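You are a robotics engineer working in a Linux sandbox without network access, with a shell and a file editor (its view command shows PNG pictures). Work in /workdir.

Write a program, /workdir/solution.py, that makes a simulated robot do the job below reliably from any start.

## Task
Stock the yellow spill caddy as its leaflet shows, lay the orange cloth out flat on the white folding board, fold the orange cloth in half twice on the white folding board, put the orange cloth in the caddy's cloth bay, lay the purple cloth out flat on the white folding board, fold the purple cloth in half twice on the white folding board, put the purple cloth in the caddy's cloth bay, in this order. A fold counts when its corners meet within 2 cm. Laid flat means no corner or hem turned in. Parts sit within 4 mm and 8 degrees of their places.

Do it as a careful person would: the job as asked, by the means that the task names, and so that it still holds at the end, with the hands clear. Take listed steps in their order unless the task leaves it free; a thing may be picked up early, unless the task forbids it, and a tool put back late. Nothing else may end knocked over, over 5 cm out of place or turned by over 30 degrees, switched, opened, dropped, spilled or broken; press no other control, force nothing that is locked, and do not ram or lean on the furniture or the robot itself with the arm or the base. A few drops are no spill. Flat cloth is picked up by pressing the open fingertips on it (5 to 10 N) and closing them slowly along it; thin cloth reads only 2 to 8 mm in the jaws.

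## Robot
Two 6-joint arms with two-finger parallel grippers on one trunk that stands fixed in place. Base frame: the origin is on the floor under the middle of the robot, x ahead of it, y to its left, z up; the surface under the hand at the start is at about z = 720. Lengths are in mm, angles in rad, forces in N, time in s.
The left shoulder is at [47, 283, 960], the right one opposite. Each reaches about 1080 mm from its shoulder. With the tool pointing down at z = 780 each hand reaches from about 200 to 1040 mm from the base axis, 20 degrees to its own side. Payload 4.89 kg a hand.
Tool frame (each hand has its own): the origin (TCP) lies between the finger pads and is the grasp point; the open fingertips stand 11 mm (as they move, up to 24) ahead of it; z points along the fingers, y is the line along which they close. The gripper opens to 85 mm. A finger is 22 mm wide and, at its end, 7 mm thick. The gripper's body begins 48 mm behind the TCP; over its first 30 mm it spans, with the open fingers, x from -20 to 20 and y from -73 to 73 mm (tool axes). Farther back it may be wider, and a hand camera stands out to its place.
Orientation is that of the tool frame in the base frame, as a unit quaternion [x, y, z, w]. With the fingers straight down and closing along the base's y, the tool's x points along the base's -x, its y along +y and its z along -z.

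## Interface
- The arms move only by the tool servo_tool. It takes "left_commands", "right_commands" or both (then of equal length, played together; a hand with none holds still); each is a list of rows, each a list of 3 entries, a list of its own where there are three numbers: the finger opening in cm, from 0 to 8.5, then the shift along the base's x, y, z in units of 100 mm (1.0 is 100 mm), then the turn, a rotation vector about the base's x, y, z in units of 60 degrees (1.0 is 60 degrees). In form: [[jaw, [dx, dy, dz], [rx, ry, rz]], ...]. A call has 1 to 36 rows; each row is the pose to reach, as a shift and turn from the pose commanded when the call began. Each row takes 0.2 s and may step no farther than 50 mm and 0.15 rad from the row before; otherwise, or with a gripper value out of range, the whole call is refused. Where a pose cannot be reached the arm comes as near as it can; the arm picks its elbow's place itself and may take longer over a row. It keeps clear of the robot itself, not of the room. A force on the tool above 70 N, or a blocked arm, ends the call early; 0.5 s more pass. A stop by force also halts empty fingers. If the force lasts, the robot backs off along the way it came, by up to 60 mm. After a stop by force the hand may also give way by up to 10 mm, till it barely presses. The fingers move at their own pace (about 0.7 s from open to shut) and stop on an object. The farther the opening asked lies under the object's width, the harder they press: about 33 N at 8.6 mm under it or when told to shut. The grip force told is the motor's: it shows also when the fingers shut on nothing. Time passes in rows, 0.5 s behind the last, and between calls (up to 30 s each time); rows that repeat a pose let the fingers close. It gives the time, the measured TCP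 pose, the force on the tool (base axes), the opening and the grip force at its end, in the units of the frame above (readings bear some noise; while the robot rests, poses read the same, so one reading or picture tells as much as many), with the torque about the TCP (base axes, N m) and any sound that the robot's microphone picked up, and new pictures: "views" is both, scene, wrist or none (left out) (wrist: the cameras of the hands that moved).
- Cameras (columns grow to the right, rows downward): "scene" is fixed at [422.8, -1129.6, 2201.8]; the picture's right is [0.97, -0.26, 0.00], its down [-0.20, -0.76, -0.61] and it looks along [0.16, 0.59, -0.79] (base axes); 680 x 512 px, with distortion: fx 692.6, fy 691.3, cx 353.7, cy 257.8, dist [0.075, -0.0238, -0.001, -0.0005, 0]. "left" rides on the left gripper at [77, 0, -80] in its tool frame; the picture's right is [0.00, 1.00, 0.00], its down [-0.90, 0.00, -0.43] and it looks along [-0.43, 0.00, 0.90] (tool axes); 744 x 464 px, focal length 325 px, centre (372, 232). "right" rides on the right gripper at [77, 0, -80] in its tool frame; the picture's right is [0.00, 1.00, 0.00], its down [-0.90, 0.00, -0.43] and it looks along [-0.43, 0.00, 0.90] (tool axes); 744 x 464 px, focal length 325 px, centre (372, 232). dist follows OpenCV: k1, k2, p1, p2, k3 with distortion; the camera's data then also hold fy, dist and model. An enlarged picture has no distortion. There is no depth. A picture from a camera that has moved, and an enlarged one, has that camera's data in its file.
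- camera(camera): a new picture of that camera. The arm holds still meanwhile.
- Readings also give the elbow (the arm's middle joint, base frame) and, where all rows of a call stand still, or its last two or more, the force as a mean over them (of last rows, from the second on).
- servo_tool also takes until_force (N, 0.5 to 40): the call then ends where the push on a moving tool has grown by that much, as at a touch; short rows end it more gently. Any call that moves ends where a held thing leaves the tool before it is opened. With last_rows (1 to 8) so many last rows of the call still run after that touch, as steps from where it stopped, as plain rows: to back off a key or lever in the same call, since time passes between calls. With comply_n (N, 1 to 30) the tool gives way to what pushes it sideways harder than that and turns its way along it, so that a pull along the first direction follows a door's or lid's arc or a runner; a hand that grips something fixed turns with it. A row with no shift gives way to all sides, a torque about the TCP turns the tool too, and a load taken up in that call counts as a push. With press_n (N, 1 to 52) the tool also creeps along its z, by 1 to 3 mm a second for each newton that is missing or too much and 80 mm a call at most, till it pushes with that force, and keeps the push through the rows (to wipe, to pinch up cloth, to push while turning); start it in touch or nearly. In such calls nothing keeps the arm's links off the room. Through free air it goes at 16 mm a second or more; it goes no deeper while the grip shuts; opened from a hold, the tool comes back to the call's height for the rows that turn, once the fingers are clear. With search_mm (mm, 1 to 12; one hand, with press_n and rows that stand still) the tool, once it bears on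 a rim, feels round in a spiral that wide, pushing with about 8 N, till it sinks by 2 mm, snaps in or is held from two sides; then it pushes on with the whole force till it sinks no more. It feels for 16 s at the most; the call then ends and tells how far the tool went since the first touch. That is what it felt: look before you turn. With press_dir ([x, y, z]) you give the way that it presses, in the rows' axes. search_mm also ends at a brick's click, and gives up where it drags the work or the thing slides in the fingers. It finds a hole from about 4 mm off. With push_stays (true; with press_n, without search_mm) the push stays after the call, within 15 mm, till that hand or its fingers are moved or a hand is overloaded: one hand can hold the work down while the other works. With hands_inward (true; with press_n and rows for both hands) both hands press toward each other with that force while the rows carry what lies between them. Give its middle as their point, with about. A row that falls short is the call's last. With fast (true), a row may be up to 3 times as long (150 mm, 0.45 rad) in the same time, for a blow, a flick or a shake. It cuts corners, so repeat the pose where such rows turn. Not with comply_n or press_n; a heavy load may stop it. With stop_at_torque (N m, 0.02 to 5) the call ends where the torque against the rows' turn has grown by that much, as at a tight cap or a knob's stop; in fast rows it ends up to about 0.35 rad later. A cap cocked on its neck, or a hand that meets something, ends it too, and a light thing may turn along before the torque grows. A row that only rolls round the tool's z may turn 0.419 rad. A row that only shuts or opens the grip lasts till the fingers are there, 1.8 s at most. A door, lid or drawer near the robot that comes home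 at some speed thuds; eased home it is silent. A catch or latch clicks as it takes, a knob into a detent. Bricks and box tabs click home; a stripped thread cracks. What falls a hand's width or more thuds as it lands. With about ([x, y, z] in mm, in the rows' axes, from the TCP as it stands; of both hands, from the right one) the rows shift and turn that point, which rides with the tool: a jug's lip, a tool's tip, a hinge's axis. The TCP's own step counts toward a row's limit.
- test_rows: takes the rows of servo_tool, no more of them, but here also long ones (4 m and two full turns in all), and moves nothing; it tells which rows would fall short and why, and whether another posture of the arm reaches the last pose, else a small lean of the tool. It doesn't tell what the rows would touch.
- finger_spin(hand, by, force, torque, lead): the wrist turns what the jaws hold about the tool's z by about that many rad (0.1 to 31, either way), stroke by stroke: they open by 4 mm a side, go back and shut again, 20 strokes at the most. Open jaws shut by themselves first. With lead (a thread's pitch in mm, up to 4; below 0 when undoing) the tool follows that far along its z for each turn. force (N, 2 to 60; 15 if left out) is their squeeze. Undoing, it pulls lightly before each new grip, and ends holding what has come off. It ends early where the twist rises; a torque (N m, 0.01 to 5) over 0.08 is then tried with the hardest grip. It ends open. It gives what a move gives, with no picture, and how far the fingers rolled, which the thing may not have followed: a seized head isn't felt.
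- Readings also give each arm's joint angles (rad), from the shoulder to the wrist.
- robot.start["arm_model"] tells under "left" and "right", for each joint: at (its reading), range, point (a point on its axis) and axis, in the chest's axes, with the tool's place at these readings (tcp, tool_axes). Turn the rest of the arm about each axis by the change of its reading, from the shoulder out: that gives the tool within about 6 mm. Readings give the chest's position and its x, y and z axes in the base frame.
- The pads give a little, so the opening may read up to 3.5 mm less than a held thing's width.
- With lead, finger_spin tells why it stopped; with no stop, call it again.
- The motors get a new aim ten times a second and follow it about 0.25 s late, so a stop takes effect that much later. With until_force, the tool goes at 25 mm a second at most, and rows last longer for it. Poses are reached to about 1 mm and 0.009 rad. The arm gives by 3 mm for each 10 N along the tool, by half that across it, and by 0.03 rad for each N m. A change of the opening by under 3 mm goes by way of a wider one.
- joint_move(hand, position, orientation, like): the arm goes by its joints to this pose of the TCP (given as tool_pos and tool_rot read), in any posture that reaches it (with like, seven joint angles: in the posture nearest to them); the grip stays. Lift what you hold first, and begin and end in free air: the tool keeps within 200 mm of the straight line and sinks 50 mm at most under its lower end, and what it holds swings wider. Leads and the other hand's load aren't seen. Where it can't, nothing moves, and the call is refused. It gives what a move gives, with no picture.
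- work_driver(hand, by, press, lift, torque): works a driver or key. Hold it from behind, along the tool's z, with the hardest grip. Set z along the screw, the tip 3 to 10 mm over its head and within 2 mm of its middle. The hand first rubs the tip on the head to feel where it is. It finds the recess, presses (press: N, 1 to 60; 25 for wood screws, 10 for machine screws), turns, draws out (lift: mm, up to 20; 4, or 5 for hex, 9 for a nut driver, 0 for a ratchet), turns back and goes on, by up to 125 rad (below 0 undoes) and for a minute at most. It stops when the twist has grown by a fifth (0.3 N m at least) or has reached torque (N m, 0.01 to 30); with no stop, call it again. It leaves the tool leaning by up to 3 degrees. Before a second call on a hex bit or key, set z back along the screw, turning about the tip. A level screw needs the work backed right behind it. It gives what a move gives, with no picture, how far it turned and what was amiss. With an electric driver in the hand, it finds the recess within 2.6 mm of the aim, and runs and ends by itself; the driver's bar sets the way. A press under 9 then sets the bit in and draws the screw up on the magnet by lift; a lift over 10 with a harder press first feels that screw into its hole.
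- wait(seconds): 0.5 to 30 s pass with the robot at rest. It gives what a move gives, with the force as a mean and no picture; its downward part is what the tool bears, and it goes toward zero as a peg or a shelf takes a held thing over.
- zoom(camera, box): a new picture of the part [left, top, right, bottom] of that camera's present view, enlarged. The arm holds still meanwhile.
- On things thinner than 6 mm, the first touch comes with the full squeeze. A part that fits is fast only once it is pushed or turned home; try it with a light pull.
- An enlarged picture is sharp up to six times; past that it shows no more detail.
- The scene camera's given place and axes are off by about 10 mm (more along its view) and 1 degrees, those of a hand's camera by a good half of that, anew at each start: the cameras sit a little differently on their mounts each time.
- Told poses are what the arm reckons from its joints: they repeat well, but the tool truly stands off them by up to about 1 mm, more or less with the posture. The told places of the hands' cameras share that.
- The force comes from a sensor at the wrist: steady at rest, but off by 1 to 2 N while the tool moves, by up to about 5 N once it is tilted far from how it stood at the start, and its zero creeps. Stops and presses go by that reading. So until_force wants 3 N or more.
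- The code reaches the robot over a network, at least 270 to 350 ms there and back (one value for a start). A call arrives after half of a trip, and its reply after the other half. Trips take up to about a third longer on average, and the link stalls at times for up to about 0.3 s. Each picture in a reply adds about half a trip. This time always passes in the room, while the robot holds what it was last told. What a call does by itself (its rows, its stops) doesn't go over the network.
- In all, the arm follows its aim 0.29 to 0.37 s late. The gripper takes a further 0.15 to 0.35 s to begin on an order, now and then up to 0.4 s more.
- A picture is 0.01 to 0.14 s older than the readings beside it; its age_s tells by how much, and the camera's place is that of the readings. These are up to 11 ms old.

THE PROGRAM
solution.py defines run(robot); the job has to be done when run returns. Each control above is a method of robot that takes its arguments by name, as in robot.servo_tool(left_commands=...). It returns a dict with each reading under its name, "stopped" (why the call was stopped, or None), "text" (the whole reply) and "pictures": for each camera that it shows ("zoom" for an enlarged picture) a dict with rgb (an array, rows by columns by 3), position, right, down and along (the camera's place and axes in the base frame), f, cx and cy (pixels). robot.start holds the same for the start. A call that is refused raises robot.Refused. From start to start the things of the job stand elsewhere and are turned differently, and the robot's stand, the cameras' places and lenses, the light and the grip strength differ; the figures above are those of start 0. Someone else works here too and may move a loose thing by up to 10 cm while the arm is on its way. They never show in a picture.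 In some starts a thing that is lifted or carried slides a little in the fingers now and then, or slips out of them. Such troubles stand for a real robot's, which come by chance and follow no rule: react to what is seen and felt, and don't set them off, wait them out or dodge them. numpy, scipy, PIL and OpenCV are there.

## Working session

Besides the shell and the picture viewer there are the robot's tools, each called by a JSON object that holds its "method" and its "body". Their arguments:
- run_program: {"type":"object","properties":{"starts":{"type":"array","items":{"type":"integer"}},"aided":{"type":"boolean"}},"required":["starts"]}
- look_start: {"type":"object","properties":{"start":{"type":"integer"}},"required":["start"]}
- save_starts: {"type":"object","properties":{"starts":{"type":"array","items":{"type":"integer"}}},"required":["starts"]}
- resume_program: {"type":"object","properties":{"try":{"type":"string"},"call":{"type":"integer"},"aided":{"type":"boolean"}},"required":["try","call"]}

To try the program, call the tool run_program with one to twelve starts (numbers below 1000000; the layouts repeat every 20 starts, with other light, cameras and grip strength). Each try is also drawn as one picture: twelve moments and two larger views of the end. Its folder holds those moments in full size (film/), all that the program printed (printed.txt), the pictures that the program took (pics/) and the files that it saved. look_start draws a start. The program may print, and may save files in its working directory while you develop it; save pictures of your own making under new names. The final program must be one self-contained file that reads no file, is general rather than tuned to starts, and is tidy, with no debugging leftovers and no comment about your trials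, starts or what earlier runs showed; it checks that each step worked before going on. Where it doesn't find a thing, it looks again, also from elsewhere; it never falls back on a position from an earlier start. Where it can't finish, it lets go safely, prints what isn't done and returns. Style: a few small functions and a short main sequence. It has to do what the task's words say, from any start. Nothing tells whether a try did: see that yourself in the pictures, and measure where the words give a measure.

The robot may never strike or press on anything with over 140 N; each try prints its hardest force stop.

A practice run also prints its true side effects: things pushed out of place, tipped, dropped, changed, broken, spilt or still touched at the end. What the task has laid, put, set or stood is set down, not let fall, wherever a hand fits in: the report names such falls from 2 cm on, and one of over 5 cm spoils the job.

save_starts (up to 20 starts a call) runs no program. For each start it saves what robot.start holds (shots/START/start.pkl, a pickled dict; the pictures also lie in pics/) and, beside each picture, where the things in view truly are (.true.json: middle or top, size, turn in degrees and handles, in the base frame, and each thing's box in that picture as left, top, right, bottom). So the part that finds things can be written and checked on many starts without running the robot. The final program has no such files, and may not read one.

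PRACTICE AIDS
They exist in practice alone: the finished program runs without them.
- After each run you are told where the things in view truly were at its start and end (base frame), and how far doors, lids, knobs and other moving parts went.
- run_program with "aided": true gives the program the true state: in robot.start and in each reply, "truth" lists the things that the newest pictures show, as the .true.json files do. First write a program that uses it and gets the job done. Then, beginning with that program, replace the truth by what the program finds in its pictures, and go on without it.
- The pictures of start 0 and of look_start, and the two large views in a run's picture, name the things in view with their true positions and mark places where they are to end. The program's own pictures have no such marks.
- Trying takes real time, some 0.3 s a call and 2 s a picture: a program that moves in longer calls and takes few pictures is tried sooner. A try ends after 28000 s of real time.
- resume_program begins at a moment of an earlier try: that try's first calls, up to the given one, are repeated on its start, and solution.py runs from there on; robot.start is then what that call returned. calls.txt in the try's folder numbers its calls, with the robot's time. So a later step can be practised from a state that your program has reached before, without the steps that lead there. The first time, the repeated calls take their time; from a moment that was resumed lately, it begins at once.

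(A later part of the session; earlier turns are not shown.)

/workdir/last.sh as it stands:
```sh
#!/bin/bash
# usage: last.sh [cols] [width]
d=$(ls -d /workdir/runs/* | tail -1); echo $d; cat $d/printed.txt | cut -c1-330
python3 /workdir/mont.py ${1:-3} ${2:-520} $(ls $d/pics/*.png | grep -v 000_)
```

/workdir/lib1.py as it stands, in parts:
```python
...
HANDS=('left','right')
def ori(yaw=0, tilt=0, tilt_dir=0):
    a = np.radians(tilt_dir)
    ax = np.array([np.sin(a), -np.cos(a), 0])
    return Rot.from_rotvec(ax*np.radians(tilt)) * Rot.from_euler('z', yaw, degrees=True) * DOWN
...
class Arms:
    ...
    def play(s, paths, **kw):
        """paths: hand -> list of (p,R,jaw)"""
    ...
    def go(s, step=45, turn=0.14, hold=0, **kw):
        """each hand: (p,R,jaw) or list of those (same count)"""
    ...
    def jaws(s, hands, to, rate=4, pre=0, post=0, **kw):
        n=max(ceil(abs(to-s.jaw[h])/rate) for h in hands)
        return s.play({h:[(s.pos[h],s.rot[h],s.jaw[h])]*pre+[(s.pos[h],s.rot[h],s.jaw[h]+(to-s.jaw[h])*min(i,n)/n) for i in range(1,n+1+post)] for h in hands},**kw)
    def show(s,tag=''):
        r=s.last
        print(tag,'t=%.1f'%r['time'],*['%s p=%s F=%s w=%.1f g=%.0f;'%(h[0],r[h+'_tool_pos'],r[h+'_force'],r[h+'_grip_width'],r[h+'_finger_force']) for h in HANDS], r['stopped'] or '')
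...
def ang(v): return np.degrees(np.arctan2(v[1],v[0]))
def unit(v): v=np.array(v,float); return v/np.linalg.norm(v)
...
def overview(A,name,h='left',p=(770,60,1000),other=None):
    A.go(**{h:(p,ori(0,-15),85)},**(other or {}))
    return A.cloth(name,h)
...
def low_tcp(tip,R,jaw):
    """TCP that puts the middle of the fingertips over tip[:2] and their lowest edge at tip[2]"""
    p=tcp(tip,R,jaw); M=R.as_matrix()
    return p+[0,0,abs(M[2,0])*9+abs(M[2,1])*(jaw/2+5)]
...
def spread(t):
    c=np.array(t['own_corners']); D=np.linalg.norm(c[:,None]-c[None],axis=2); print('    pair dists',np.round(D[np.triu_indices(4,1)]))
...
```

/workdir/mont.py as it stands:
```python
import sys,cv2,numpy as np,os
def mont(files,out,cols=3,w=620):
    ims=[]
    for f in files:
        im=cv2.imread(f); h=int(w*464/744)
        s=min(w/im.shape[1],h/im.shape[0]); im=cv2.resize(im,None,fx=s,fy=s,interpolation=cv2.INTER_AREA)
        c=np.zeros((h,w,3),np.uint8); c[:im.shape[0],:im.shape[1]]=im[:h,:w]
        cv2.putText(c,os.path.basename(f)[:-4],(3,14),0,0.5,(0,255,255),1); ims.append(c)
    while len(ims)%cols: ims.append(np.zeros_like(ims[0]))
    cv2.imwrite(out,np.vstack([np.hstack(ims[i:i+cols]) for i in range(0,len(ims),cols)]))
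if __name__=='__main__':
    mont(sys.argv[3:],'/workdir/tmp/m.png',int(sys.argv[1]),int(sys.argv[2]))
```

View /workdir/tmp/m.png

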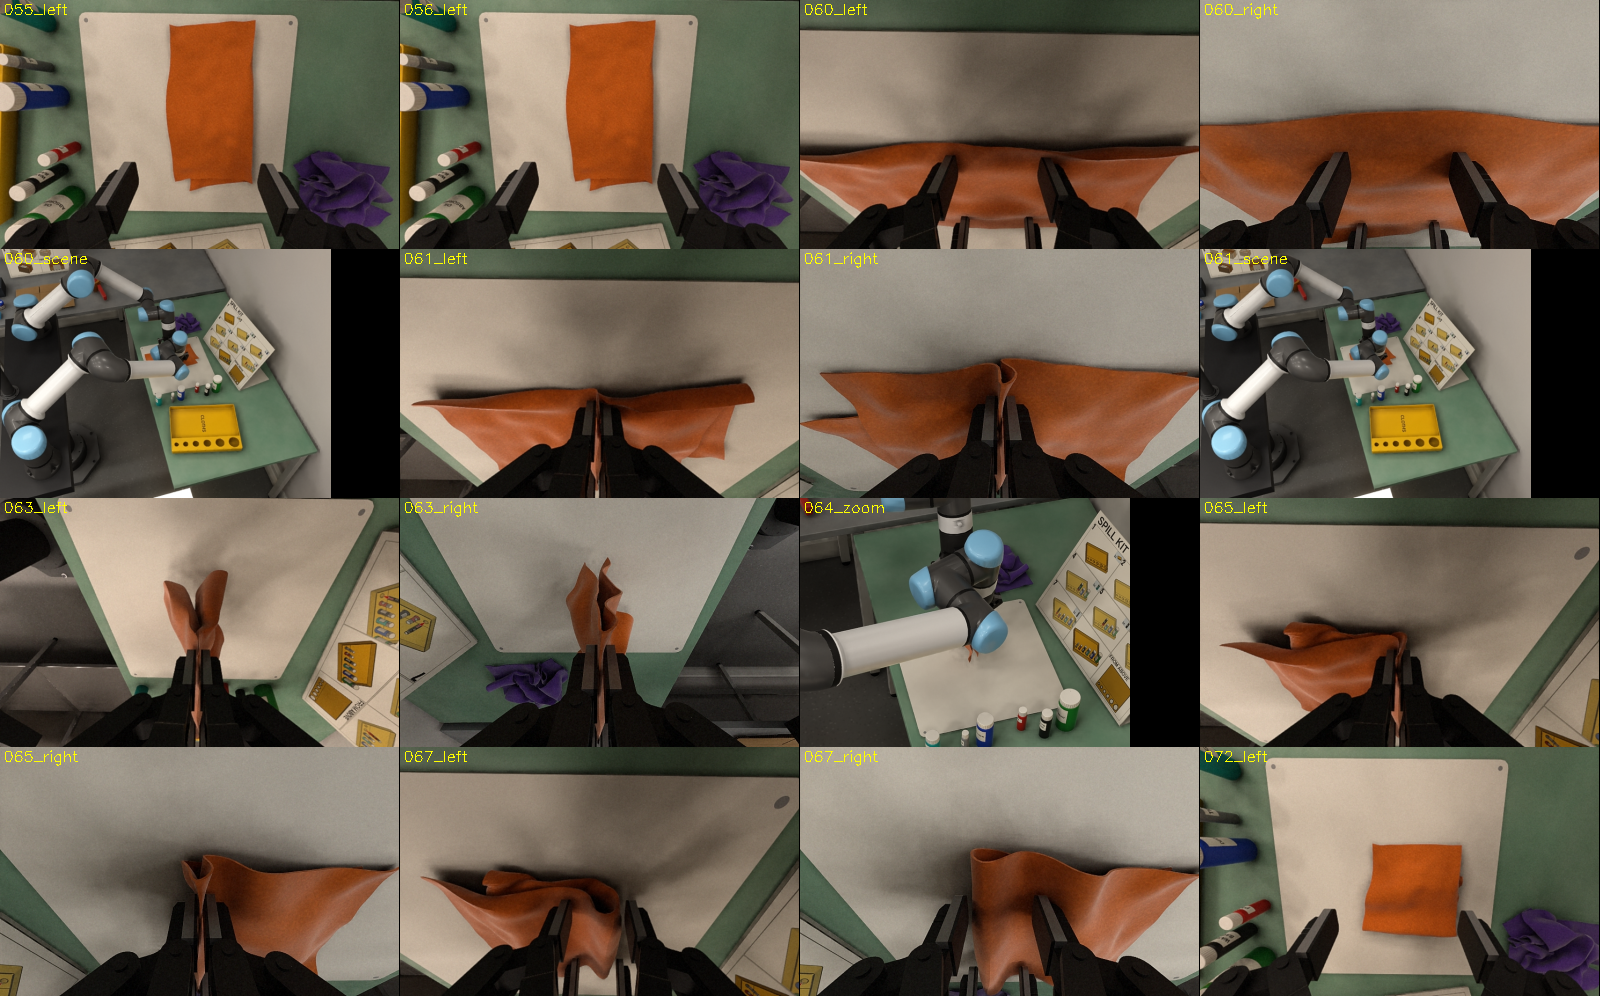

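```bash
cd /workdir; python3 -c "
import cv2,numpy as np
d='runs/026_start0/pics/'
ims=[cv2.resize(cv2.imread(d+f)[y:y+200,272:472],None,fx=2.6,fy=2.6,interpolation=cv2.INTER_CUBIC) for f,y in (('061_right.png',180),('063_right.png',100),('065_right.png',170),('061_left.png',200),('063_left.png',110),('065_left.png',200))]
cv2.imwrite('tmp/m.png',np.vstack([np.hstack(ims[:3]),np.hstack(ims[3:])]))"
```

```text
(no output)
```

View /workdir/tmp/m.png

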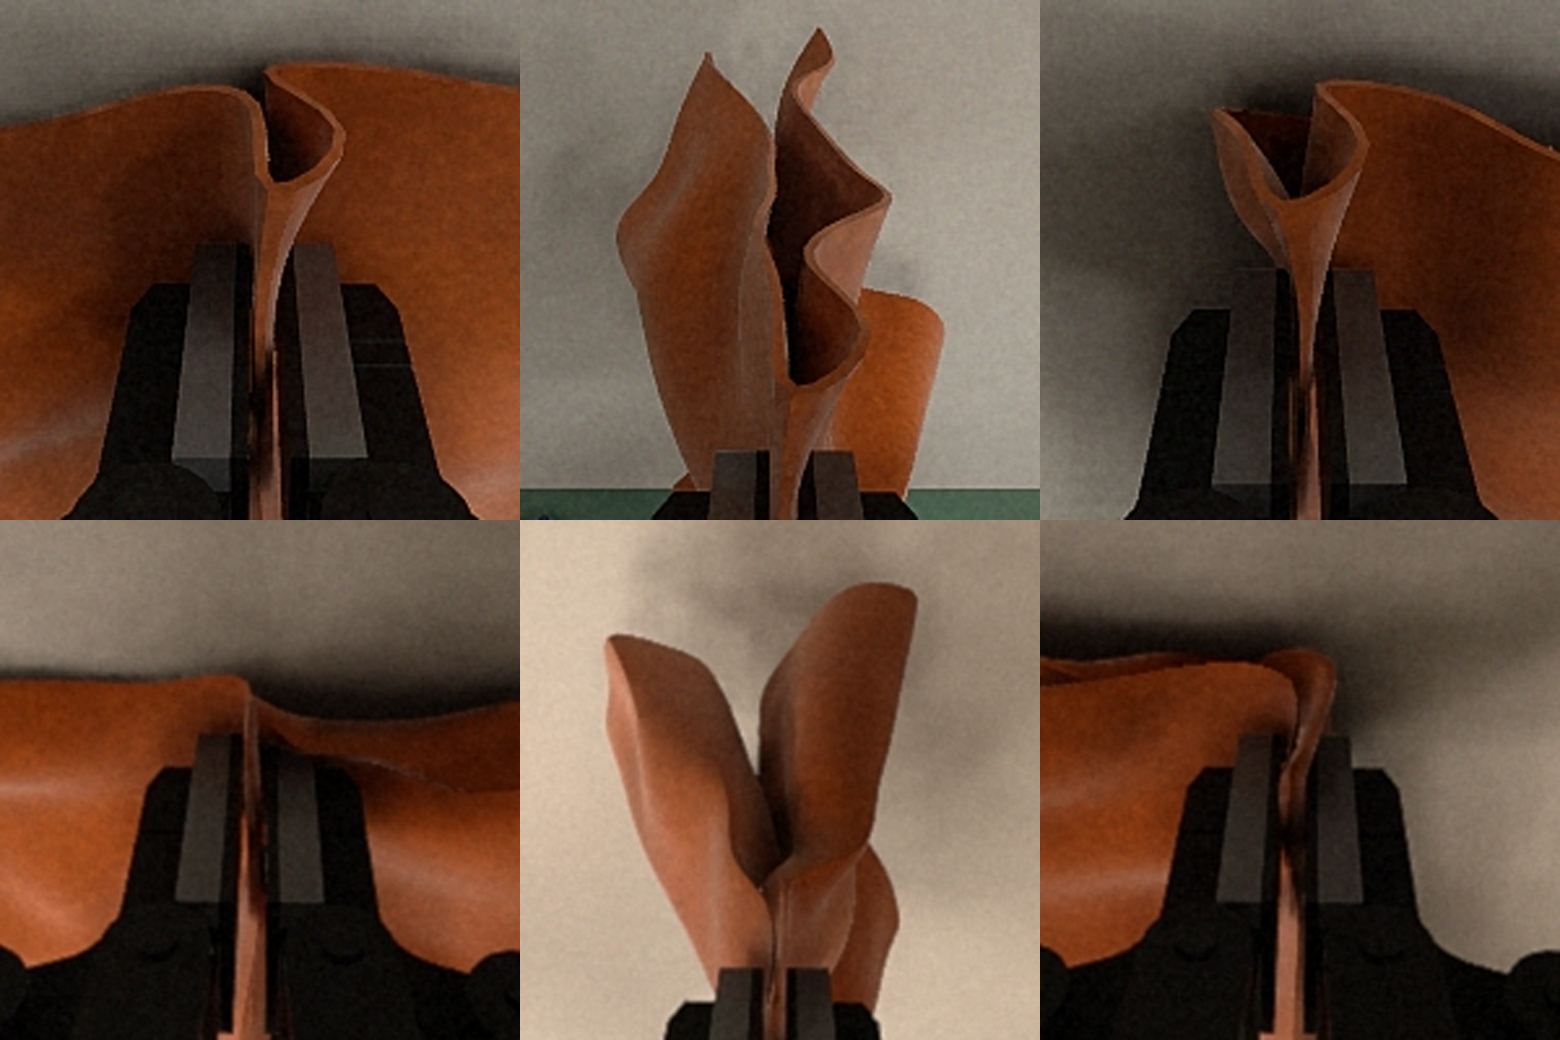

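```bash
cd /workdir; cat >> lib1.py <<'EOF'
def corners(A,name='orange',cam='left',box=None):
    r=A.r.camera(camera=cam) if box is None else A.r.zoom(camera=cam,box=box)
    for t in r.get('truth',[]):
        if t['name'].startswith(name):
            c=np.array(t['own_corners']); print('    corners',c.astype(int).tolist(),'open',t['lies_open'],'top',t['top_z']); return c
def grab(A, spots, jaw, force=7, z=726, n=5):
    """spots: hand -> (xy, R, drift xy)"""
    A.go(**{h:[(low_tcp([*g,780],R,jaw),R,jaw),(low_tcp([*g,z+3],R,jaw),R,jaw)] for h,(g,R,d) in spots.items()},step=35)
    A.jaws(list(spots),jaw,pre=3,press_n=force); A.show('press')
    A.play({h:[(A.pos[h]+[*(np.array(d)*min(1,i/n)),0],A.rot[h],jaw*max(0,1-i/n)+0.0) for i in range(1,n+2)] for h,(g,R,d) in spots.items()},press_n=force); A.show('pinch')
ZB=[272,200,472,360]
EOF
cat lib1.py > solution.py; cat >> solution.py <<'EOF'
def run(robot):
    A = Arms(robot)
    t0=time.time()
    L,Rr=np.array([729,164.]),np.array([729,-114.])
    A.go(left=([*L,860],ori(-45),44),right=([*Rr,860],ori(0),44))
    # left: diagonal top pinch; right: edge grasp with the inner finger still
    grab(A,{'left':(L+[24,-24],ori(-45),[0,-12]),'right':(Rr+[14,10],ori(0,-3,90),[0,20])},jaw=44,force=10)
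    corners(A,cam='left',box=ZB); corners(A,cam='right',box=ZB)
    A.go(**{h:(A.pos[h]+[20,0,80],None,None) for h in HANDS},step=20,hold=3); A.show('up')
    corners(A,cam='left'); corners(A,cam='right')
    A.go(**{h:(A.pos[h]+[60,0,100],None,None) for h in HANDS},step=20,hold=3); A.show('up')
    corners(A,cam='left'); corners(A,cam='right')
    print(time.time()-t0)
EOF
```

```text
(no output)
```

{"method": "resume_program", "body": {"try": "runs/014_start0", "call": 35, "aided": true}}

```text
start 0: the program ran to its end; ended at 126 s after 12 calls; force stops 0; side effects: sk orange is still touched; picture: runs/027_start0/film.png
truly, at the start (base frame, mm): spill caddy middle [798.0, -406.0, 735.0], turned -102.0 degrees; granule shaker middle [936.0, -196.0, 772.0], turned -97.0 degrees; degreaser bottle middle [741.0, -199.0, 767.0], turned -84.0 degrees; glove tube middle [620.0, -204.0, 762.0], turned -105.0 degrees; waste bag tube middle [879.0, -211.0, 762.0], turned -90.0 degrees; test strip tube middle [834.0, -180.0, 755.0], turned -93.0 degrees; bag tie tube middle [692.0, -209.0, 757.0], turned -108.0 degrees; orange cloth middle [704.0, 321.0, 736.0], its own corners [[745.0, 402.0, 721.0], [621.0, 398.0, 721.0], [648.0, 230.0, 724.0], [787.0, 245.0, 747.0]], 34% lying open; white folding board top [785.0, 30.0, 723.0], turned -90.0 degrees; caddy's cloth bay top [805.0, -376.0, 724.0], turned -102.0 degrees; purple cloth middle [919.0, 318.0, 733.0], its own corners [[958.0, 425.0, 732.0], [866.0, 414.0, 721.0], [864.0, 229.0, 721.0], [1009.0, 255.0, 721.0]], 34% lying open
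truly, at the end (base frame, mm): spill caddy middle [798.0, -406.0, 735.0], turned -102.0 degrees; granule shaker middle [936.0, -196.0, 772.0], turned -97.0 degrees; degreaser bottle middle [741.0, -199.0, 767.0], turned -84.0 degrees; glove tube middle [620.0, -204.0, 762.0], turned -105.0 degrees; waste bag tube middle [879.0, -211.0, 762.0], turned -90.0 degrees; test strip tube middle [834.0, -180.0, 755.0], turned -93.0 degrees; bag tie tube middle [692.0, -209.0, 757.0], turned -108.0 degrees; orange cloth middle [845.0, 33.0, 839.0], its own corners [[814.0, 157.0, 914.0], [809.0, 144.0, 914.0], [816.0, -84.0, 911.0], [758.0, -20.0, 724.0]], 33% lying open; white folding board top [785.0, 30.0, 723.0], turned -90.0 degrees; caddy's cloth bay top [805.0, -376.0, 724.0], turned -102.0 degrees; purple cloth middle [919.0, 318.0, 733.0], its own corners [[958.0, 425.0, 732.0], [866.0, 414.0, 721.0], [864.0, 229.0, 721.0], [1009.0, 255.0, 721.0]], 34% lying open; spill kit leaflet middle [1116.0, -14.0, 853.0], turned -81.0 degrees
press t=114.9 l p=[753.6, 139.5, 746.6] F=[-2.6, 1.1, 11.8] w=44.3 g=2; r p=[743.9, -102.8, 747.9] F=[-1.5, 0.6, 9.1] w=45.1 g=2; 
pinch t=117.1 l p=[753.8, 127.7, 749.2] F=[-0.9, 0.7, 10.1] w=4.3 g=5; r p=[744.7, -83.8, 749.7] F=[0.3, -3.6, 11.9] w=2.7 g=14; 
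    corners [[735, 157, 739], [733, 148, 740], [737, -84, 736], [729, -105, 724]] open 0.46 top 747.0
    corners [[735, 157, 739], [733, 148, 740], [737, -84, 736], [729, -105, 724]] open 0.46 top 747.0
up t=120.8 l p=[772.7, 127.6, 823.1] F=[0.1, -0.4, -0.5] w=2.7 g=33; r p=[762.7, -83.6, 824.5] F=[0.1, -0.5, -0.6] w=2.4 g=14; 
    corners [[755, 157, 813], [749, 144, 813], [756, -84, 811], [713, -88, 724]] open 0.41 top 818.0
    corners [[755, 157, 813], [749, 144, 813], [756, -84, 811], [713, -88, 724]] open 0.41 top 818.0
up t=124.6 l p=[832.6, 127.5, 923.9] F=[-0.2, 0.1, -0.6] w=2.7 g=33; r p=[823.3, -83.7, 924.1] F=[-0.6, -0.3, -0.2] w=2.4 g=14; 
    corners [[814, 157, 914], [809, 144, 914], [816, -84, 911], [758, -20, 724]] open 0.33 top 918.0
    corners [[814, 157, 914], [809, 144, 914], [816, -84, 911], [758, -20, 724]] open 0.33 top 918.0
64.47946786880493
```

```bash
cd /workdir; ./last.sh 4 400 >/dev/null
```

```text
(no output)
```

View /workdir/tmp/m.png

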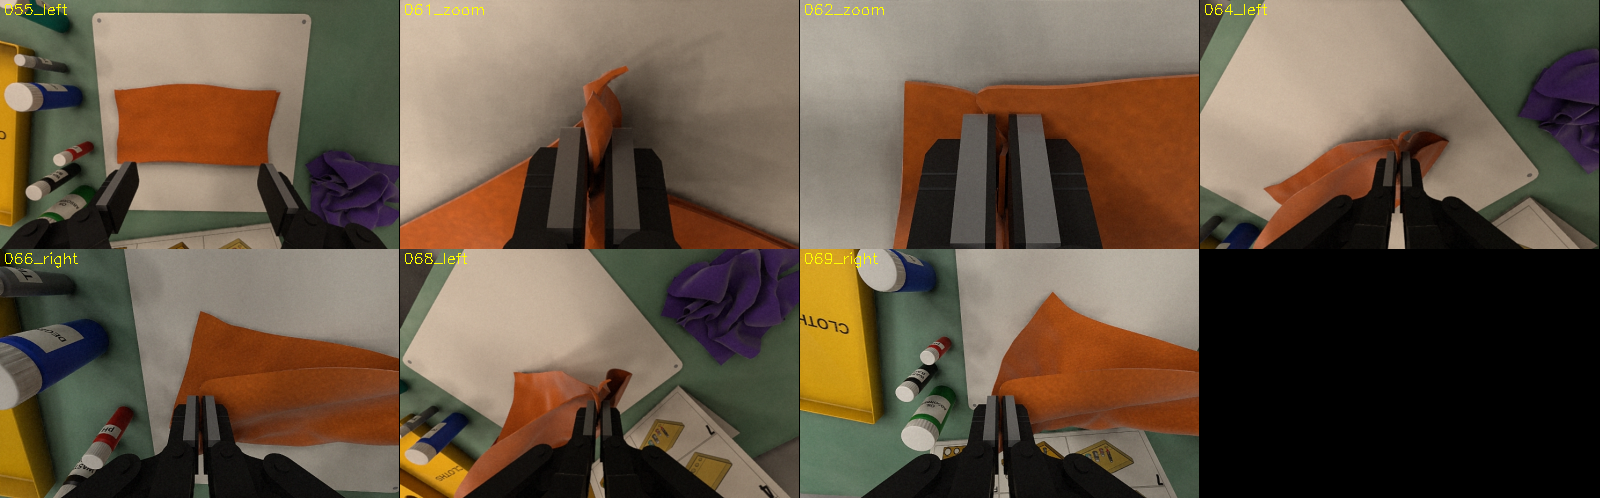

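```bash
cd /workdir; python3 mont.py 4 400 $(ls runs/015_start0/pics/*.png | grep -v 000_)
```

```text
(no output)
```

View /workdir/tmp/m.png

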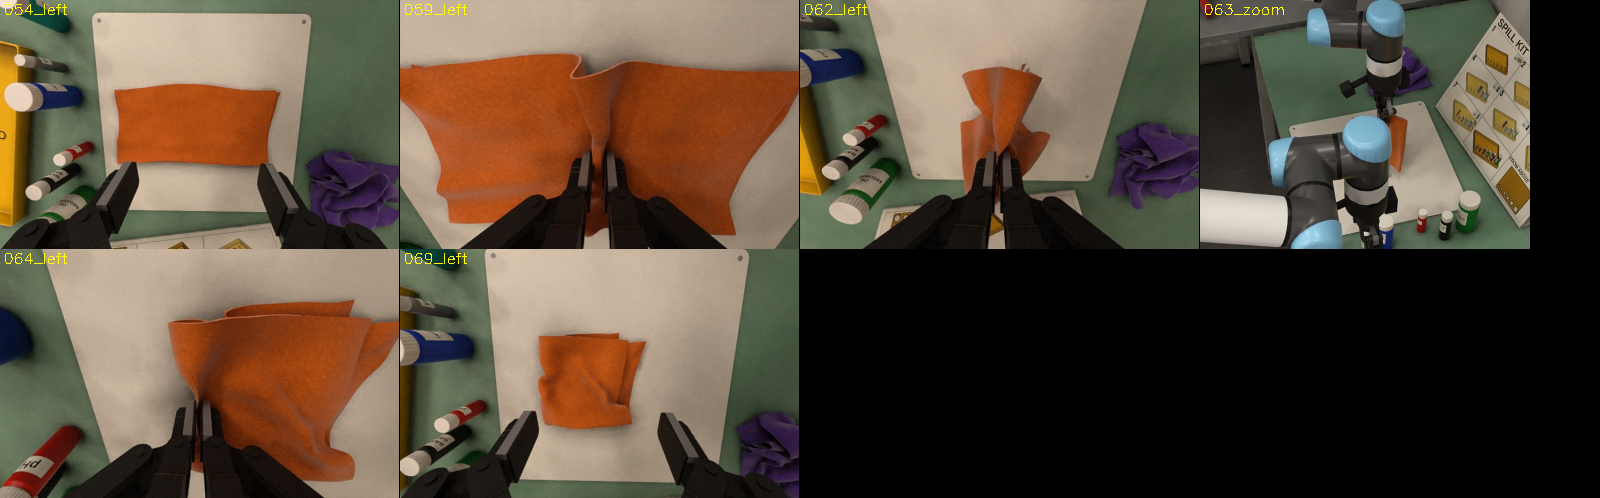

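```bash
cd /workdir; cat >> lib1.py <<'EOF'
def fold(A, g, R, d, s0, s1, jaw=40, force=7, z=724, H=150, name='orange', views=None):
    V={'views':views} if views else {}
    grab(A,{h:(g[h],R[h],[0,0]) for h in g},jaw=jaw,force=force,z=z)
    corners(A,name,box=ZB)
    P={h:A.pos[h]-[0,0,2] for h in g}; d=np.array([*d,0.])
    def both(pts,**kw): return A.go(**{h:[(P[h]+d*s+[0,0,z],None,None) for s,z in pts] for h in g},**kw)
    both([(0,H),(s0,H)],step=28,hold=3,**V); A.show('hang'); corners(A,name,box=ZB)
    both([(s0+25,H-25),(s0+125,45),(s1-30,14),(s1,7)],step=20,**V); A.show('laid'); corners(A,name,box=ZB)
    A.go(**{h:[(None,None,30)]*3+[(A.pos[h]+d*25+[0,0,8],None,None),(A.pos[h]+d*35+[0,0,70],None,None)] for h in g},step=20)
EOF
cat lib1.py > solution.py; cat >> solution.py <<'EOF'
def run(robot):
    A = Arms(robot)
    t0=time.time()
    FL,NL,NR,FR=np.array([[899, 169], [628, 159], [631, -120], [906, -102]],float)
    f,n=(FL+FR)/2,(NL+NR)/2; e=unit(f-n); a=ang(e)
    g={'left':f-e*16,'right':n+e*8}
    R={'left':ori(a,12,a),'right':ori(a)}
    A.go(left=([880,60,880],R['left'],40),right=([630,0,880],R['right'],40))
    d=np.array([e[1],-e[0]])
    fold(A,g,R,d,-110,105)
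    A.go(right=([650,-250,950],ori(60),60))
    t=overview(A,'orange',p=(770,0,960)); spread(t)
    c=np.array(t['own_corners'])[:,:2]; f,n=(c[0]+c[3])/2,(c[1]+c[2])/2; e=unit(f-n); a=ang(e); d=np.array([e[1],-e[0]]); m=(f+n)/2
    g={'left':m+d*12,'right':m+d*118}
    R={'left':ori(a-90,15,a-90),'right':ori(a+90,15,a+90)}
    A.go(left=([*(g['left']+[0,60]),900],R['left'],56),right=([*(g['right']-[0,60]),900],R['right'],56))
    fold(A,g,R,e,-105,110,jaw=56,force=10,z=727,H=160,views='wrist')
    A.go(right=([650,-350,1000],ori(0),85))
    t=overview(A,'orange',p=(800,-20,900)); spread(t)
    print(time.time()-t0)
EOF
```

```text
(no output)
```

{"method": "resume_program", "body": {"try": "runs/008_start0", "call": 23, "aided": true}}

```text
start 0: the program ran to its end; ended at 138 s after 26 calls; force stops 0; side effects: none; picture: runs/028_start0/film.png
truly, at the start (base frame, mm): spill caddy middle [798.0, -406.0, 735.0], turned -102.0 degrees; granule shaker middle [936.0, -196.0, 772.0], turned -97.0 degrees; degreaser bottle middle [741.0, -199.0, 767.0], turned -84.0 degrees; glove tube middle [620.0, -204.0, 762.0], turned -105.0 degrees; waste bag tube middle [879.0, -211.0, 762.0], turned -90.0 degrees; test strip tube middle [834.0, -180.0, 755.0], turned -93.0 degrees; bag tie tube middle [692.0, -209.0, 757.0], turned -108.0 degrees; orange cloth middle [704.0, 321.0, 736.0], its own corners [[745.0, 402.0, 721.0], [621.0, 398.0, 721.0], [648.0, 230.0, 724.0], [787.0, 245.0, 747.0]], 34% lying open; white folding board top [785.0, 30.0, 723.0], turned -90.0 degrees; caddy's cloth bay top [805.0, -376.0, 724.0], turned -102.0 degrees; purple cloth middle [919.0, 318.0, 733.0], its own corners [[958.0, 425.0, 732.0], [866.0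, 414.0, 721.0], [864.0, 229.0, 721.0], [1009.0, 255.0, 721.0]], 34% lying open
truly, at the end (base frame, mm): spill caddy middle [798.0, -406.0, 735.0], turned -102.0 degrees; granule shaker middle [936.0, -196.0, 772.0], turned -97.0 degrees; degreaser bottle middle [741.0, -199.0, 767.0], turned -84.0 degrees; glove tube middle [620.0, -204.0, 762.0], turned -105.0 degrees; waste bag tube middle [879.0, -211.0, 762.0], turned -90.0 degrees; test strip tube middle [834.0, -180.0, 755.0], turned -93.0 degrees; bag tie tube middle [692.0, -209.0, 757.0], turned -108.0 degrees; orange cloth middle [772.0, 7.0, 737.0], its own corners [[679.0, 113.0, 732.0], [705.0, 26.0, 735.0], [704.0, 27.0, 733.0], [705.0, -74.0, 724.0]], 30% lying open; white folding board top [785.0, 30.0, 723.0], turned -90.0 degrees; caddy's cloth bay top [805.0, -376.0, 724.0], turned -102.0 degrees; purple cloth middle [919.0, 318.0, 733.0], its own corners [[958.0, 425.0, 732.0], [866.0, 414.0, 721.0], [864.0, 229.0, 721.0], [1009.0, 255.0, 721.0]], 34% lying open; spill kit leaflet middle [1116.0, -14.0, 853.0], turned -81.0 degrees
, 154, 724], [626, 143, 724], [630, -103, 725], [907, -84, 724]] open 0.89 top 739.0
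  stopped stopped in row 5 (left hand): the held thing left the tool; the commanded pose is now the measured one
hang t=92.8 l p=[882.6, 33.2, 810.7] F=[-1.0, 0.2, 1.1] w=0.0 g=20; r p=[637.1, 20.3, 810.1] F=[0.2, -0.6, 0.1] w=2.4 g=17; stopped in row 5 (left hand): the held thing left the tool; the commanded pose is now the measured one
    corners [[868, 155, 724], [599, 87, 724], [597, -60, 725], [871, -103, 724]] open 0.76 top 798.0
laid t=98.3 l p=[888.0, -73.2, 753.9] F=[-0.4, -0.2, 0.5] w=0.0 g=20; r p=[643.1, -83.6, 754.3] F=[-0.2, 0.6, 0.9] w=2.4 g=17; 
    corners [[793, 155, 724], [576, 8, 721], [562, -12, 724], [807, -102, 724]] open 0.56 top 758.0
  ! ['left hand out of reach, approached as far as the arm can: row 4 (row 4: joint 3 at its end (1 is at the shoulder); short by 5.0 mm and 0.0 rad)']
    {'centre': [705, -1, 730], 'top_z': 755.0, 'own_corners': [[795, 155, 724], [572, 7, 721], [560, -13, 725], [807, -102, 724]], 'lies_open': 0.57}
    pair dists [268. 289. 257.  24. 259. 263.]
press t=113.9 l p=[685.5, 2.7, 745.4] F=[-1.3, 1.6, 11.4] w=57.2 g=3; r p=[699.0, -108.3, 744.7] F=[-3.2, -5.6, 12.5] w=57.5 g=4; 
pinch t=118.1 l p=[685.3, 2.9, 750.2] F=[-1.7, 0.3, 10.8] w=4.1 g=33; r p=[698.1, -109.4, 748.8] F=[-2.9, -3.0, 9.5] w=0.0 g=26; 
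    corners [[780, 146, 724], [594, 24, 729], [586, 7, 728], [816, -82, 724]] open 0.48 top 764.0
  stopped stopped in row 3 (right hand): the held thing left the tool; the commanded pose is now the measured one
hang t=120.0 l p=[684.8, 4.2, 761.3] F=[0.1, -0.2, -0.4] w=4.1 g=33; r p=[698.0, -109.2, 762.0] F=[0.9, -0.4, -0.6] w=0.0 g=26; stopped in row 3 (right hand): the held thing left the tool; the commanded pose is now the measured one
    corners [[769, 150, 724], [596, 25, 728], [589, 9, 726], [812, -80, 724]] open 0.47 top 775.0
laid t=126.1 l p=[794.5, 16.5, 756.3] F=[-1.1, -0.4, 2.2] w=4.1 g=33; r p=[806.6, -95.3, 753.8] F=[0.1, -0.1, 0.0] w=0.0 g=27; 
    corners [[678, 108, 734], [700, 30, 739], [701, 30, 733], [707, -72, 725]] open 0.25 top 771.0
  ! ['left hand out of reach, approached as far as the arm can: row 11 (row 11: joint 3 at its end (1 is at the shoulder); short by 9.0 mm and 0.14 rad)']
    {'centre': [772, 7, 737], 'top_z': 765.0, 'own_corners': [[679, 113, 732], [705, 26, 735], [704, 27, 733], [705, -74, 724]], 'lies_open': 0.3}
    pair dists [ 91.  90. 189.   2. 101. 101.]
216.5367181301117
```

```bash
cd /workdir; ./last.sh 4 400 >/dev/null
```

```text
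(no output)
```

View /workdir/tmp/m.png

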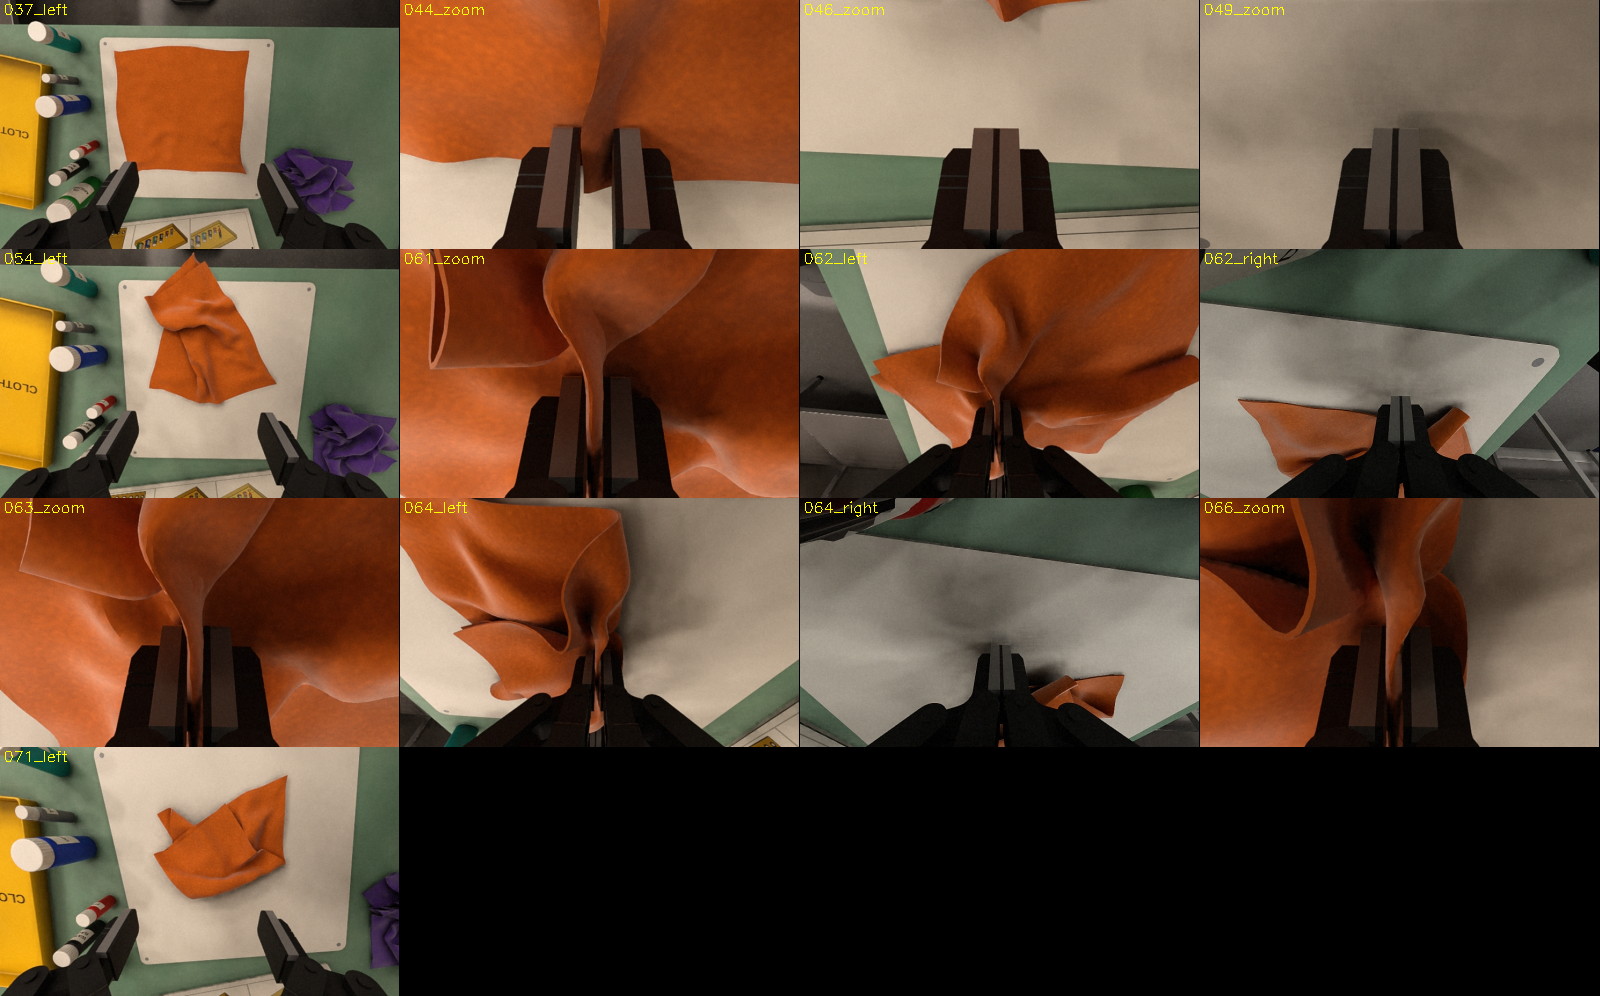

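```bash
cd /workdir; head -5 runs/028_start0/printed.txt | cut -c1-300; tail -22 runs/028_start0/calls.txt | head -8; grep -n "" runs/028_start0/calls.txt | sed -n 22,32p
```

```text
press t=82.5 l p=[883.1, 32.5, 747.7] F=[-2.2, -0.1, 6.9] w=40.8 g=1; r p=[637.2, 21.1, 747.1] F=[-1.1, -1.3, 6.9] w=40.8 g=1; 
pinch t=90.5 l p=[883.1, 32.5, 749.8] F=[-0.7, 0.2, 6.8] w=8.4 g=9; r p=[637.9, 21.2, 749.0] F=[-1.3, -1.1, 6.6] w=2.4 g=17; 
    corners [[904, 154, 724], [626, 143, 724], [630, -103, 725], [907, -84, 724]] open 0.89 top 739.0
  stopped stopped in row 5 (left hand): the held thing left the tool; the commanded pose is now the measured one
hang t=92.8 l p=[882.6, 33.2, 810.7] F=[-1.0, 0.2, 1.1] w=0.0 g=20; r p=[637.1, 20.3, 810.1] F=[0.2, -0.6, 0.1] w=2.4 g=17; stopped in row 5 (left hand): the held thing left the tool; the commanded pose is now the measured one
28 90.9 s zoom
29 92.8 s servo_tool
30 93.2 s zoom
31 98.3 s servo_tool
32 98.6 s zoom
33 101.2 s servo_tool
34 103.8 s servo_tool
35 106.1 s servo_tool
22:22 73.5 s servo_tool
23:23 73.9 s camera
24:24 77.8 s servo_tool
25:25 80.7 s servo_tool
26:26 82.5 s servo_tool
27:27 90.5 s servo_tool
28:28 90.9 s zoom
29:29 92.8 s servo_tool
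30:30 93.2 s zoom
31:31 98.3 s servo_tool
32:32 98.6 s zoom
```

```bash
cd /workdir; cat >> lib1.py <<'EOF'
def grab(A, spots, jaw, force=7, z=726, n=7):
    """spots: hand -> (xy, R, drift xy)"""
    A.go(**{h:[(low_tcp([*g,780],R,jaw),R,jaw),(low_tcp([*g,z+3],R,jaw),R,jaw)] for h,(g,R,d) in spots.items()},step=35)
    A.jaws(list(spots),jaw,pre=3,press_n=force); A.show('press')
    A.play({h:[(A.pos[h]+[*(np.array(d)*min(1,i/n)),0]+R.apply([0.15*(i%2),0,0]),A.rot[h],jaw*max(0,1-i/n)+0.0) for i in range(1,n+4)] for h,(g,R,d) in spots.items()},press_n=force); A.show('pinch')
    A.go(**{h:(A.pos[h]+[0,0,5],None,0) for h in spots},hold=2); A.show('unload')
    weak=[h for h in spots if A.last[h+'_finger_force']<22]
    if weak:
        A.play({h:[(A.pos[h],A.rot[h],A.last[h+'_grip_width']+3.2),(A.pos[h],A.rot[h],0)] for h in weak}); A.show('again')
    assert all(A.last[h+'_grip_width']>0.5 for h in spots)
def fold(A, g, R, d, s0, s1, jaw=40, force=7, z=724, H=150, name='orange', views=None):
    V={'views':views} if views else {}
    grab(A,{h:(g[h],R[h],[0,0]) for h in g},jaw=jaw,force=force,z=z)
    corners(A,name,box=ZB)
    P={h:A.pos[h]-[0,0,4] for h in g}; d=np.array([*d,0.])
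    def both(pts,**kw):
        r=A.go(**{h:[(P[h]+d*s+[0,0,z],None,None) for s,z in pts] for h in g},**kw); assert not r['stopped']
    both([(0,20),(0,H),(s0,H)],step=28,hold=3,**V); A.show('hang'); corners(A,name,box=ZB)
    both([(s0+25,H-25),(s0+125,45),(s1-30,14),(s1,7)],step=20,**V); A.show('laid'); corners(A,name,box=ZB)
    A.go(**{h:[(None,None,30)]*3+[(A.pos[h]+d*25+[0,0,8],None,None),(A.pos[h]+d*35+[0,0,70],None,None)] for h in g},step=20)
EOF
cat lib1.py > solution.py; cat >> solution.py <<'EOF'
def run(robot):
    A = Arms(robot)
    t0=time.time()
    FL,NL,NR,FR=np.array([[899, 169], [628, 159], [631, -120], [906, -102]],float)
    f,n=(FL+FR)/2,(NL+NR)/2; e=unit(f-n); a=ang(e)
    g={'left':f-e*28,'right':n+e*12}
    R={'left':ori(a,10,a),'right':ori(a)}
    A.go(left=([870,60,880],R['left'],40),right=([630,0,880],R['right'],40))
    d=np.array([e[1],-e[0]])
    fold(A,g,R,d,-110,100)
    A.go(right=([650,-250,950],ori(60),60))
    t=overview(A,'orange',p=(750,20,960)); spread(t)
    c=np.array(t['own_corners'])[:,:2]; f,n=(c[0]+c[3])/2,(c[1]+c[2])/2; e=unit(f-n); a=ang(e); d=np.array([e[1],-e[0]]); m=(f+n)/2
    g={'left':m+d*18,'right':m+d*112}
    R={'left':ori(a-90,15,a-90),'right':ori(a+90,15,a+90)}
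    A.go(left=([*(g['left']+[0,60]),900],R['left'],56),right=([*(g['right']-[0,60]),900],R['right'],56))
    fold(A,g,R,e,-105,110,jaw=56,force=10,z=727,H=160,views='wrist')
    A.go(right=([650,-350,1000],ori(0),85))
    t=overview(A,'orange',p=(780,0,900)); spread(t)
    print(time.time()-t0)
EOF
```

```text
(no output)
```

{"method": "resume_program", "body": {"try": "runs/008_start0", "call": 23, "aided": true}}

```text
start 0: the program crashed; ended at 129 s after 20 calls; force stops 0; side effects: sk orange is still touched; picture: runs/029_start0/film.png
truly, at the start (base frame, mm): spill caddy middle [798.0, -406.0, 735.0], turned -102.0 degrees; granule shaker middle [936.0, -196.0, 772.0], turned -97.0 degrees; degreaser bottle middle [741.0, -199.0, 767.0], turned -84.0 degrees; glove tube middle [620.0, -204.0, 762.0], turned -105.0 degrees; waste bag tube middle [879.0, -211.0, 762.0], turned -90.0 degrees; test strip tube middle [834.0, -180.0, 755.0], turned -93.0 degrees; bag tie tube middle [692.0, -209.0, 757.0], turned -108.0 degrees; orange cloth middle [704.0, 321.0, 736.0], its own corners [[745.0, 402.0, 721.0], [621.0, 398.0, 721.0], [648.0, 230.0, 724.0], [787.0, 245.0, 747.0]], 34% lying open; white folding board top [785.0, 30.0, 723.0], turned -90.0 degrees; caddy's cloth bay top [805.0, -376.0, 724.0], turned -102.0 degrees; purple cloth middle [919.0, 318.0, 733.0], its own corners [[958.0, 425.0, 732.0], [866.0, 414.0, 721.0], [864.0, 229.0, 721.0], [1009.0, 255.0, 721.0]], 34% lying open
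truly, at the end (base frame, mm): spill caddy middle [798.0, -406.0, 735.0], turned -102.0 degrees; granule shaker middle [936.0, -196.0, 772.0], turned -97.0 degrees; degreaser bottle middle [741.0, -199.0, 767.0], turned -84.0 degrees; glove tube middle [620.0, -204.0, 762.0], turned -105.0 degrees; waste bag tube middle [879.0, -211.0, 762.0], turned -90.0 degrees; test strip tube middle [834.0, -180.0, 755.0], turned -93.0 degrees; bag tie tube middle [692.0, -209.0, 757.0], turned -108.0 degrees; orange cloth middle [760.0, 108.0, 734.0], its own corners [[902.0, 107.0, 730.0], [648.0, 66.0, 724.0], [639.0, 53.0, 726.0], [856.0, 60.0, 724.0]], 33% lying open; white folding board top [785.0, 30.0, 723.0], turned -90.0 degrees; caddy's cloth bay top [805.0, -376.0, 724.0], turned -102.0 degrees; purple cloth middle [919.0, 318.0, 733.0], its own corners [[958.0, 425.0, 732.0], [866.0, 414.0, 721.0], [864.0, 229.0, 721.0], [1009.0, 255.0, 721.0]], 34% lying open; spill kit leaflet middle [1116.0, -14.0, 853.0], turned -81.0 degrees
6] F=[-1.1, 0.9, 8.1] w=2.4 g=33; 
unload t=94.0 l p=[872.2, 32.0, 749.8] F=[-0.7, -0.1, 0.0] w=1.9 g=33; r p=[641.1, 20.6, 749.7] F=[-0.4, -0.4, 0.1] w=2.4 g=32; 
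    corners [[906, 148, 724], [628, 144, 724], [629, -105, 725], [906, -91, 724]] open 0.91 top 740.0
  ! ['right hand out of reach, approached as far as the arm can: row 8 (row 8: the arm would meet the other arm; short by 21.0 mm and 0.0 rad)']
hang t=97.1 l p=[868.4, 86.6, 895.7] F=[-0.4, -0.3, 0.3] w=1.9 g=32; r p=[639.4, 55.2, 895.2] F=[0.3, -0.8, -0.1] w=2.4 g=33; 
    corners [[908, 84, 757], [633, 60, 744], [623, 46, 745], [890, 81, 737]] open 0.11 top 884.0
  ! ['right hand out of reach, approached as far as the arm can: row 3 (row 3: the arm would meet the other arm; short by 16.0 mm and 0.0 rad)']
laid t=99.2 l p=[868.2, 117.8, 870.9] F=[-0.3, -0.5, 0.7] w=1.9 g=32; r p=[637.3, 91.4, 877.5] F=[0.3, -0.7, 0.3] w=2.4 g=33; 
    corners [[905, 105, 733], [630, 82, 727], [621, 69, 729], [888, 87, 724]] open 0.16 top 866.0
    {'centre': [757, 116, 734], 'top_z': 773.0, 'own_corners': [[902, 109, 731], [631, 94, 724], [619, 84, 729], [886, 83, 724]], 'lies_open': 0.33}
    pair dists [272. 284.  31.  16. 255. 267.]
press t=115.5 l p=[760.7, 77.1, 745.4] F=[0.3, 1.0, 11.0] w=57.2 g=3; r p=[762.4, -22.9, 744.6] F=[-0.7, -3.8, 11.6] w=57.5 g=2; 
pinch t=125.2 l p=[761.4, 77.8, 749.6] F=[0.3, 1.4, 10.2] w=2.4 g=33; r p=[761.3, -23.2, 749.0] F=[-4.8, -0.8, 11.0] w=0.0 g=10; 
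unload t=126.8 l p=[760.7, 77.9, 749.9] F=[0.7, -0.5, 1.8] w=2.4 g=33; r p=[762.2, -23.5, 748.9] F=[-0.1, -0.3, 0.6] w=0.0 g=10; 
again t=129.2 l p=[760.7, 78.0, 749.9] F=[0.8, -0.7, 2.0] w=2.4 g=32; r p=[762.2, -23.5, 749.3] F=[-0.3, -0.4, 0.2] w=0.0 g=27; 
Traceback (most recent call last):
  File "solution.py", line 223, in run
    fold(A,g,R,e,-105,110,jaw=56,force=10,z=727,H=160,views='wrist')
    ~~~~^^^^^^^^^^^^^^^^^^^^^^^^^^^^^^^^^^^^^^^^^^^^^^^^^^^^^^^^^^^^
  File "solution.py", line 199, in fold
    grab(A,{h:(g[h],R[h],[0,0]) for h in g},jaw=jaw,force=force,z=z)
    ~~~~^^^^^^^^^^^^^^^^^^^^^^^^^^^^^^^^^^^^^^^^^^^^^^^^^^^^^^^^^^^^
  File "solution.py", line 196, in grab
    assert all(A.last[h+'_grip_width']>0.5 for h in spots)
           ~~~^^^^^^^^^^^^^^^^^^^^^^^^^^^^^^^^^^^^^^^^^^^^
AssertionError
```

```bash
cd /workdir; ./last.sh 4 400 | head -12
```

```text
/workdir/runs/029_start0
press t=81.6 l p=[872.0, 32.2, 747.6] F=[-1.7, 0.0, 6.6] w=40.8 g=1; r p=[641.8, 20.2, 746.8] F=[-1.7, -1.3, 8.4] w=40.8 g=1; 
pinch t=90.8 l p=[872.0, 31.9, 749.4] F=[-0.1, -0.8, 7.2] w=6.5 g=4; r p=[642.1, 20.4, 748.6] F=[-1.1, 0.9, 8.1] w=2.4 g=33; 
unload t=94.0 l p=[872.2, 32.0, 749.8] F=[-0.7, -0.1, 0.0] w=1.9 g=33; r p=[641.1, 20.6, 749.7] F=[-0.4, -0.4, 0.1] w=2.4 g=32; 
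    corners [[906, 148, 724], [628, 144, 724], [629, -105, 725], [906, -91, 724]] open 0.91 top 740.0
  ! ['right hand out of reach, approached as far as the arm can: row 8 (row 8: the arm would meet the other arm; short by 21.0 mm and 0.0 rad)']
hang t=97.1 l p=[868.4, 86.6, 895.7] F=[-0.4, -0.3, 0.3] w=1.9 g=32; r p=[639.4, 55.2, 895.2] F=[0.3, -0.8, -0.1] w=2.4 g=33; 
    corners [[908, 84, 757], [633, 60, 744], [623, 46, 745], [890, 81, 737]] open 0.11 top 884.0
  ! ['right hand out of reach, approached as far as the arm can: row 3 (row 3: the arm would meet the other arm; short by 16.0 mm and 0.0 rad)']
laid t=99.2 l p=[868.2, 117.8, 870.9] F=[-0.3, -0.5, 0.7] w=1.9 g=32; r p=[637.3, 91.4, 877.5] F=[0.3, -0.7, 0.3] w=2.4 g=33; 
    corners [[905, 105, 733], [630, 82, 727], [621, 69, 729], [888, 87, 724]] open 0.16 top 866.0
    {'centre': [757, 116, 734], 'top_z': 773.0, 'own_corners': [[902, 109, 731], [631, 94, 724], [619, 84, 729], [886, 83, 724]], 'lies_open': 0.33}
```

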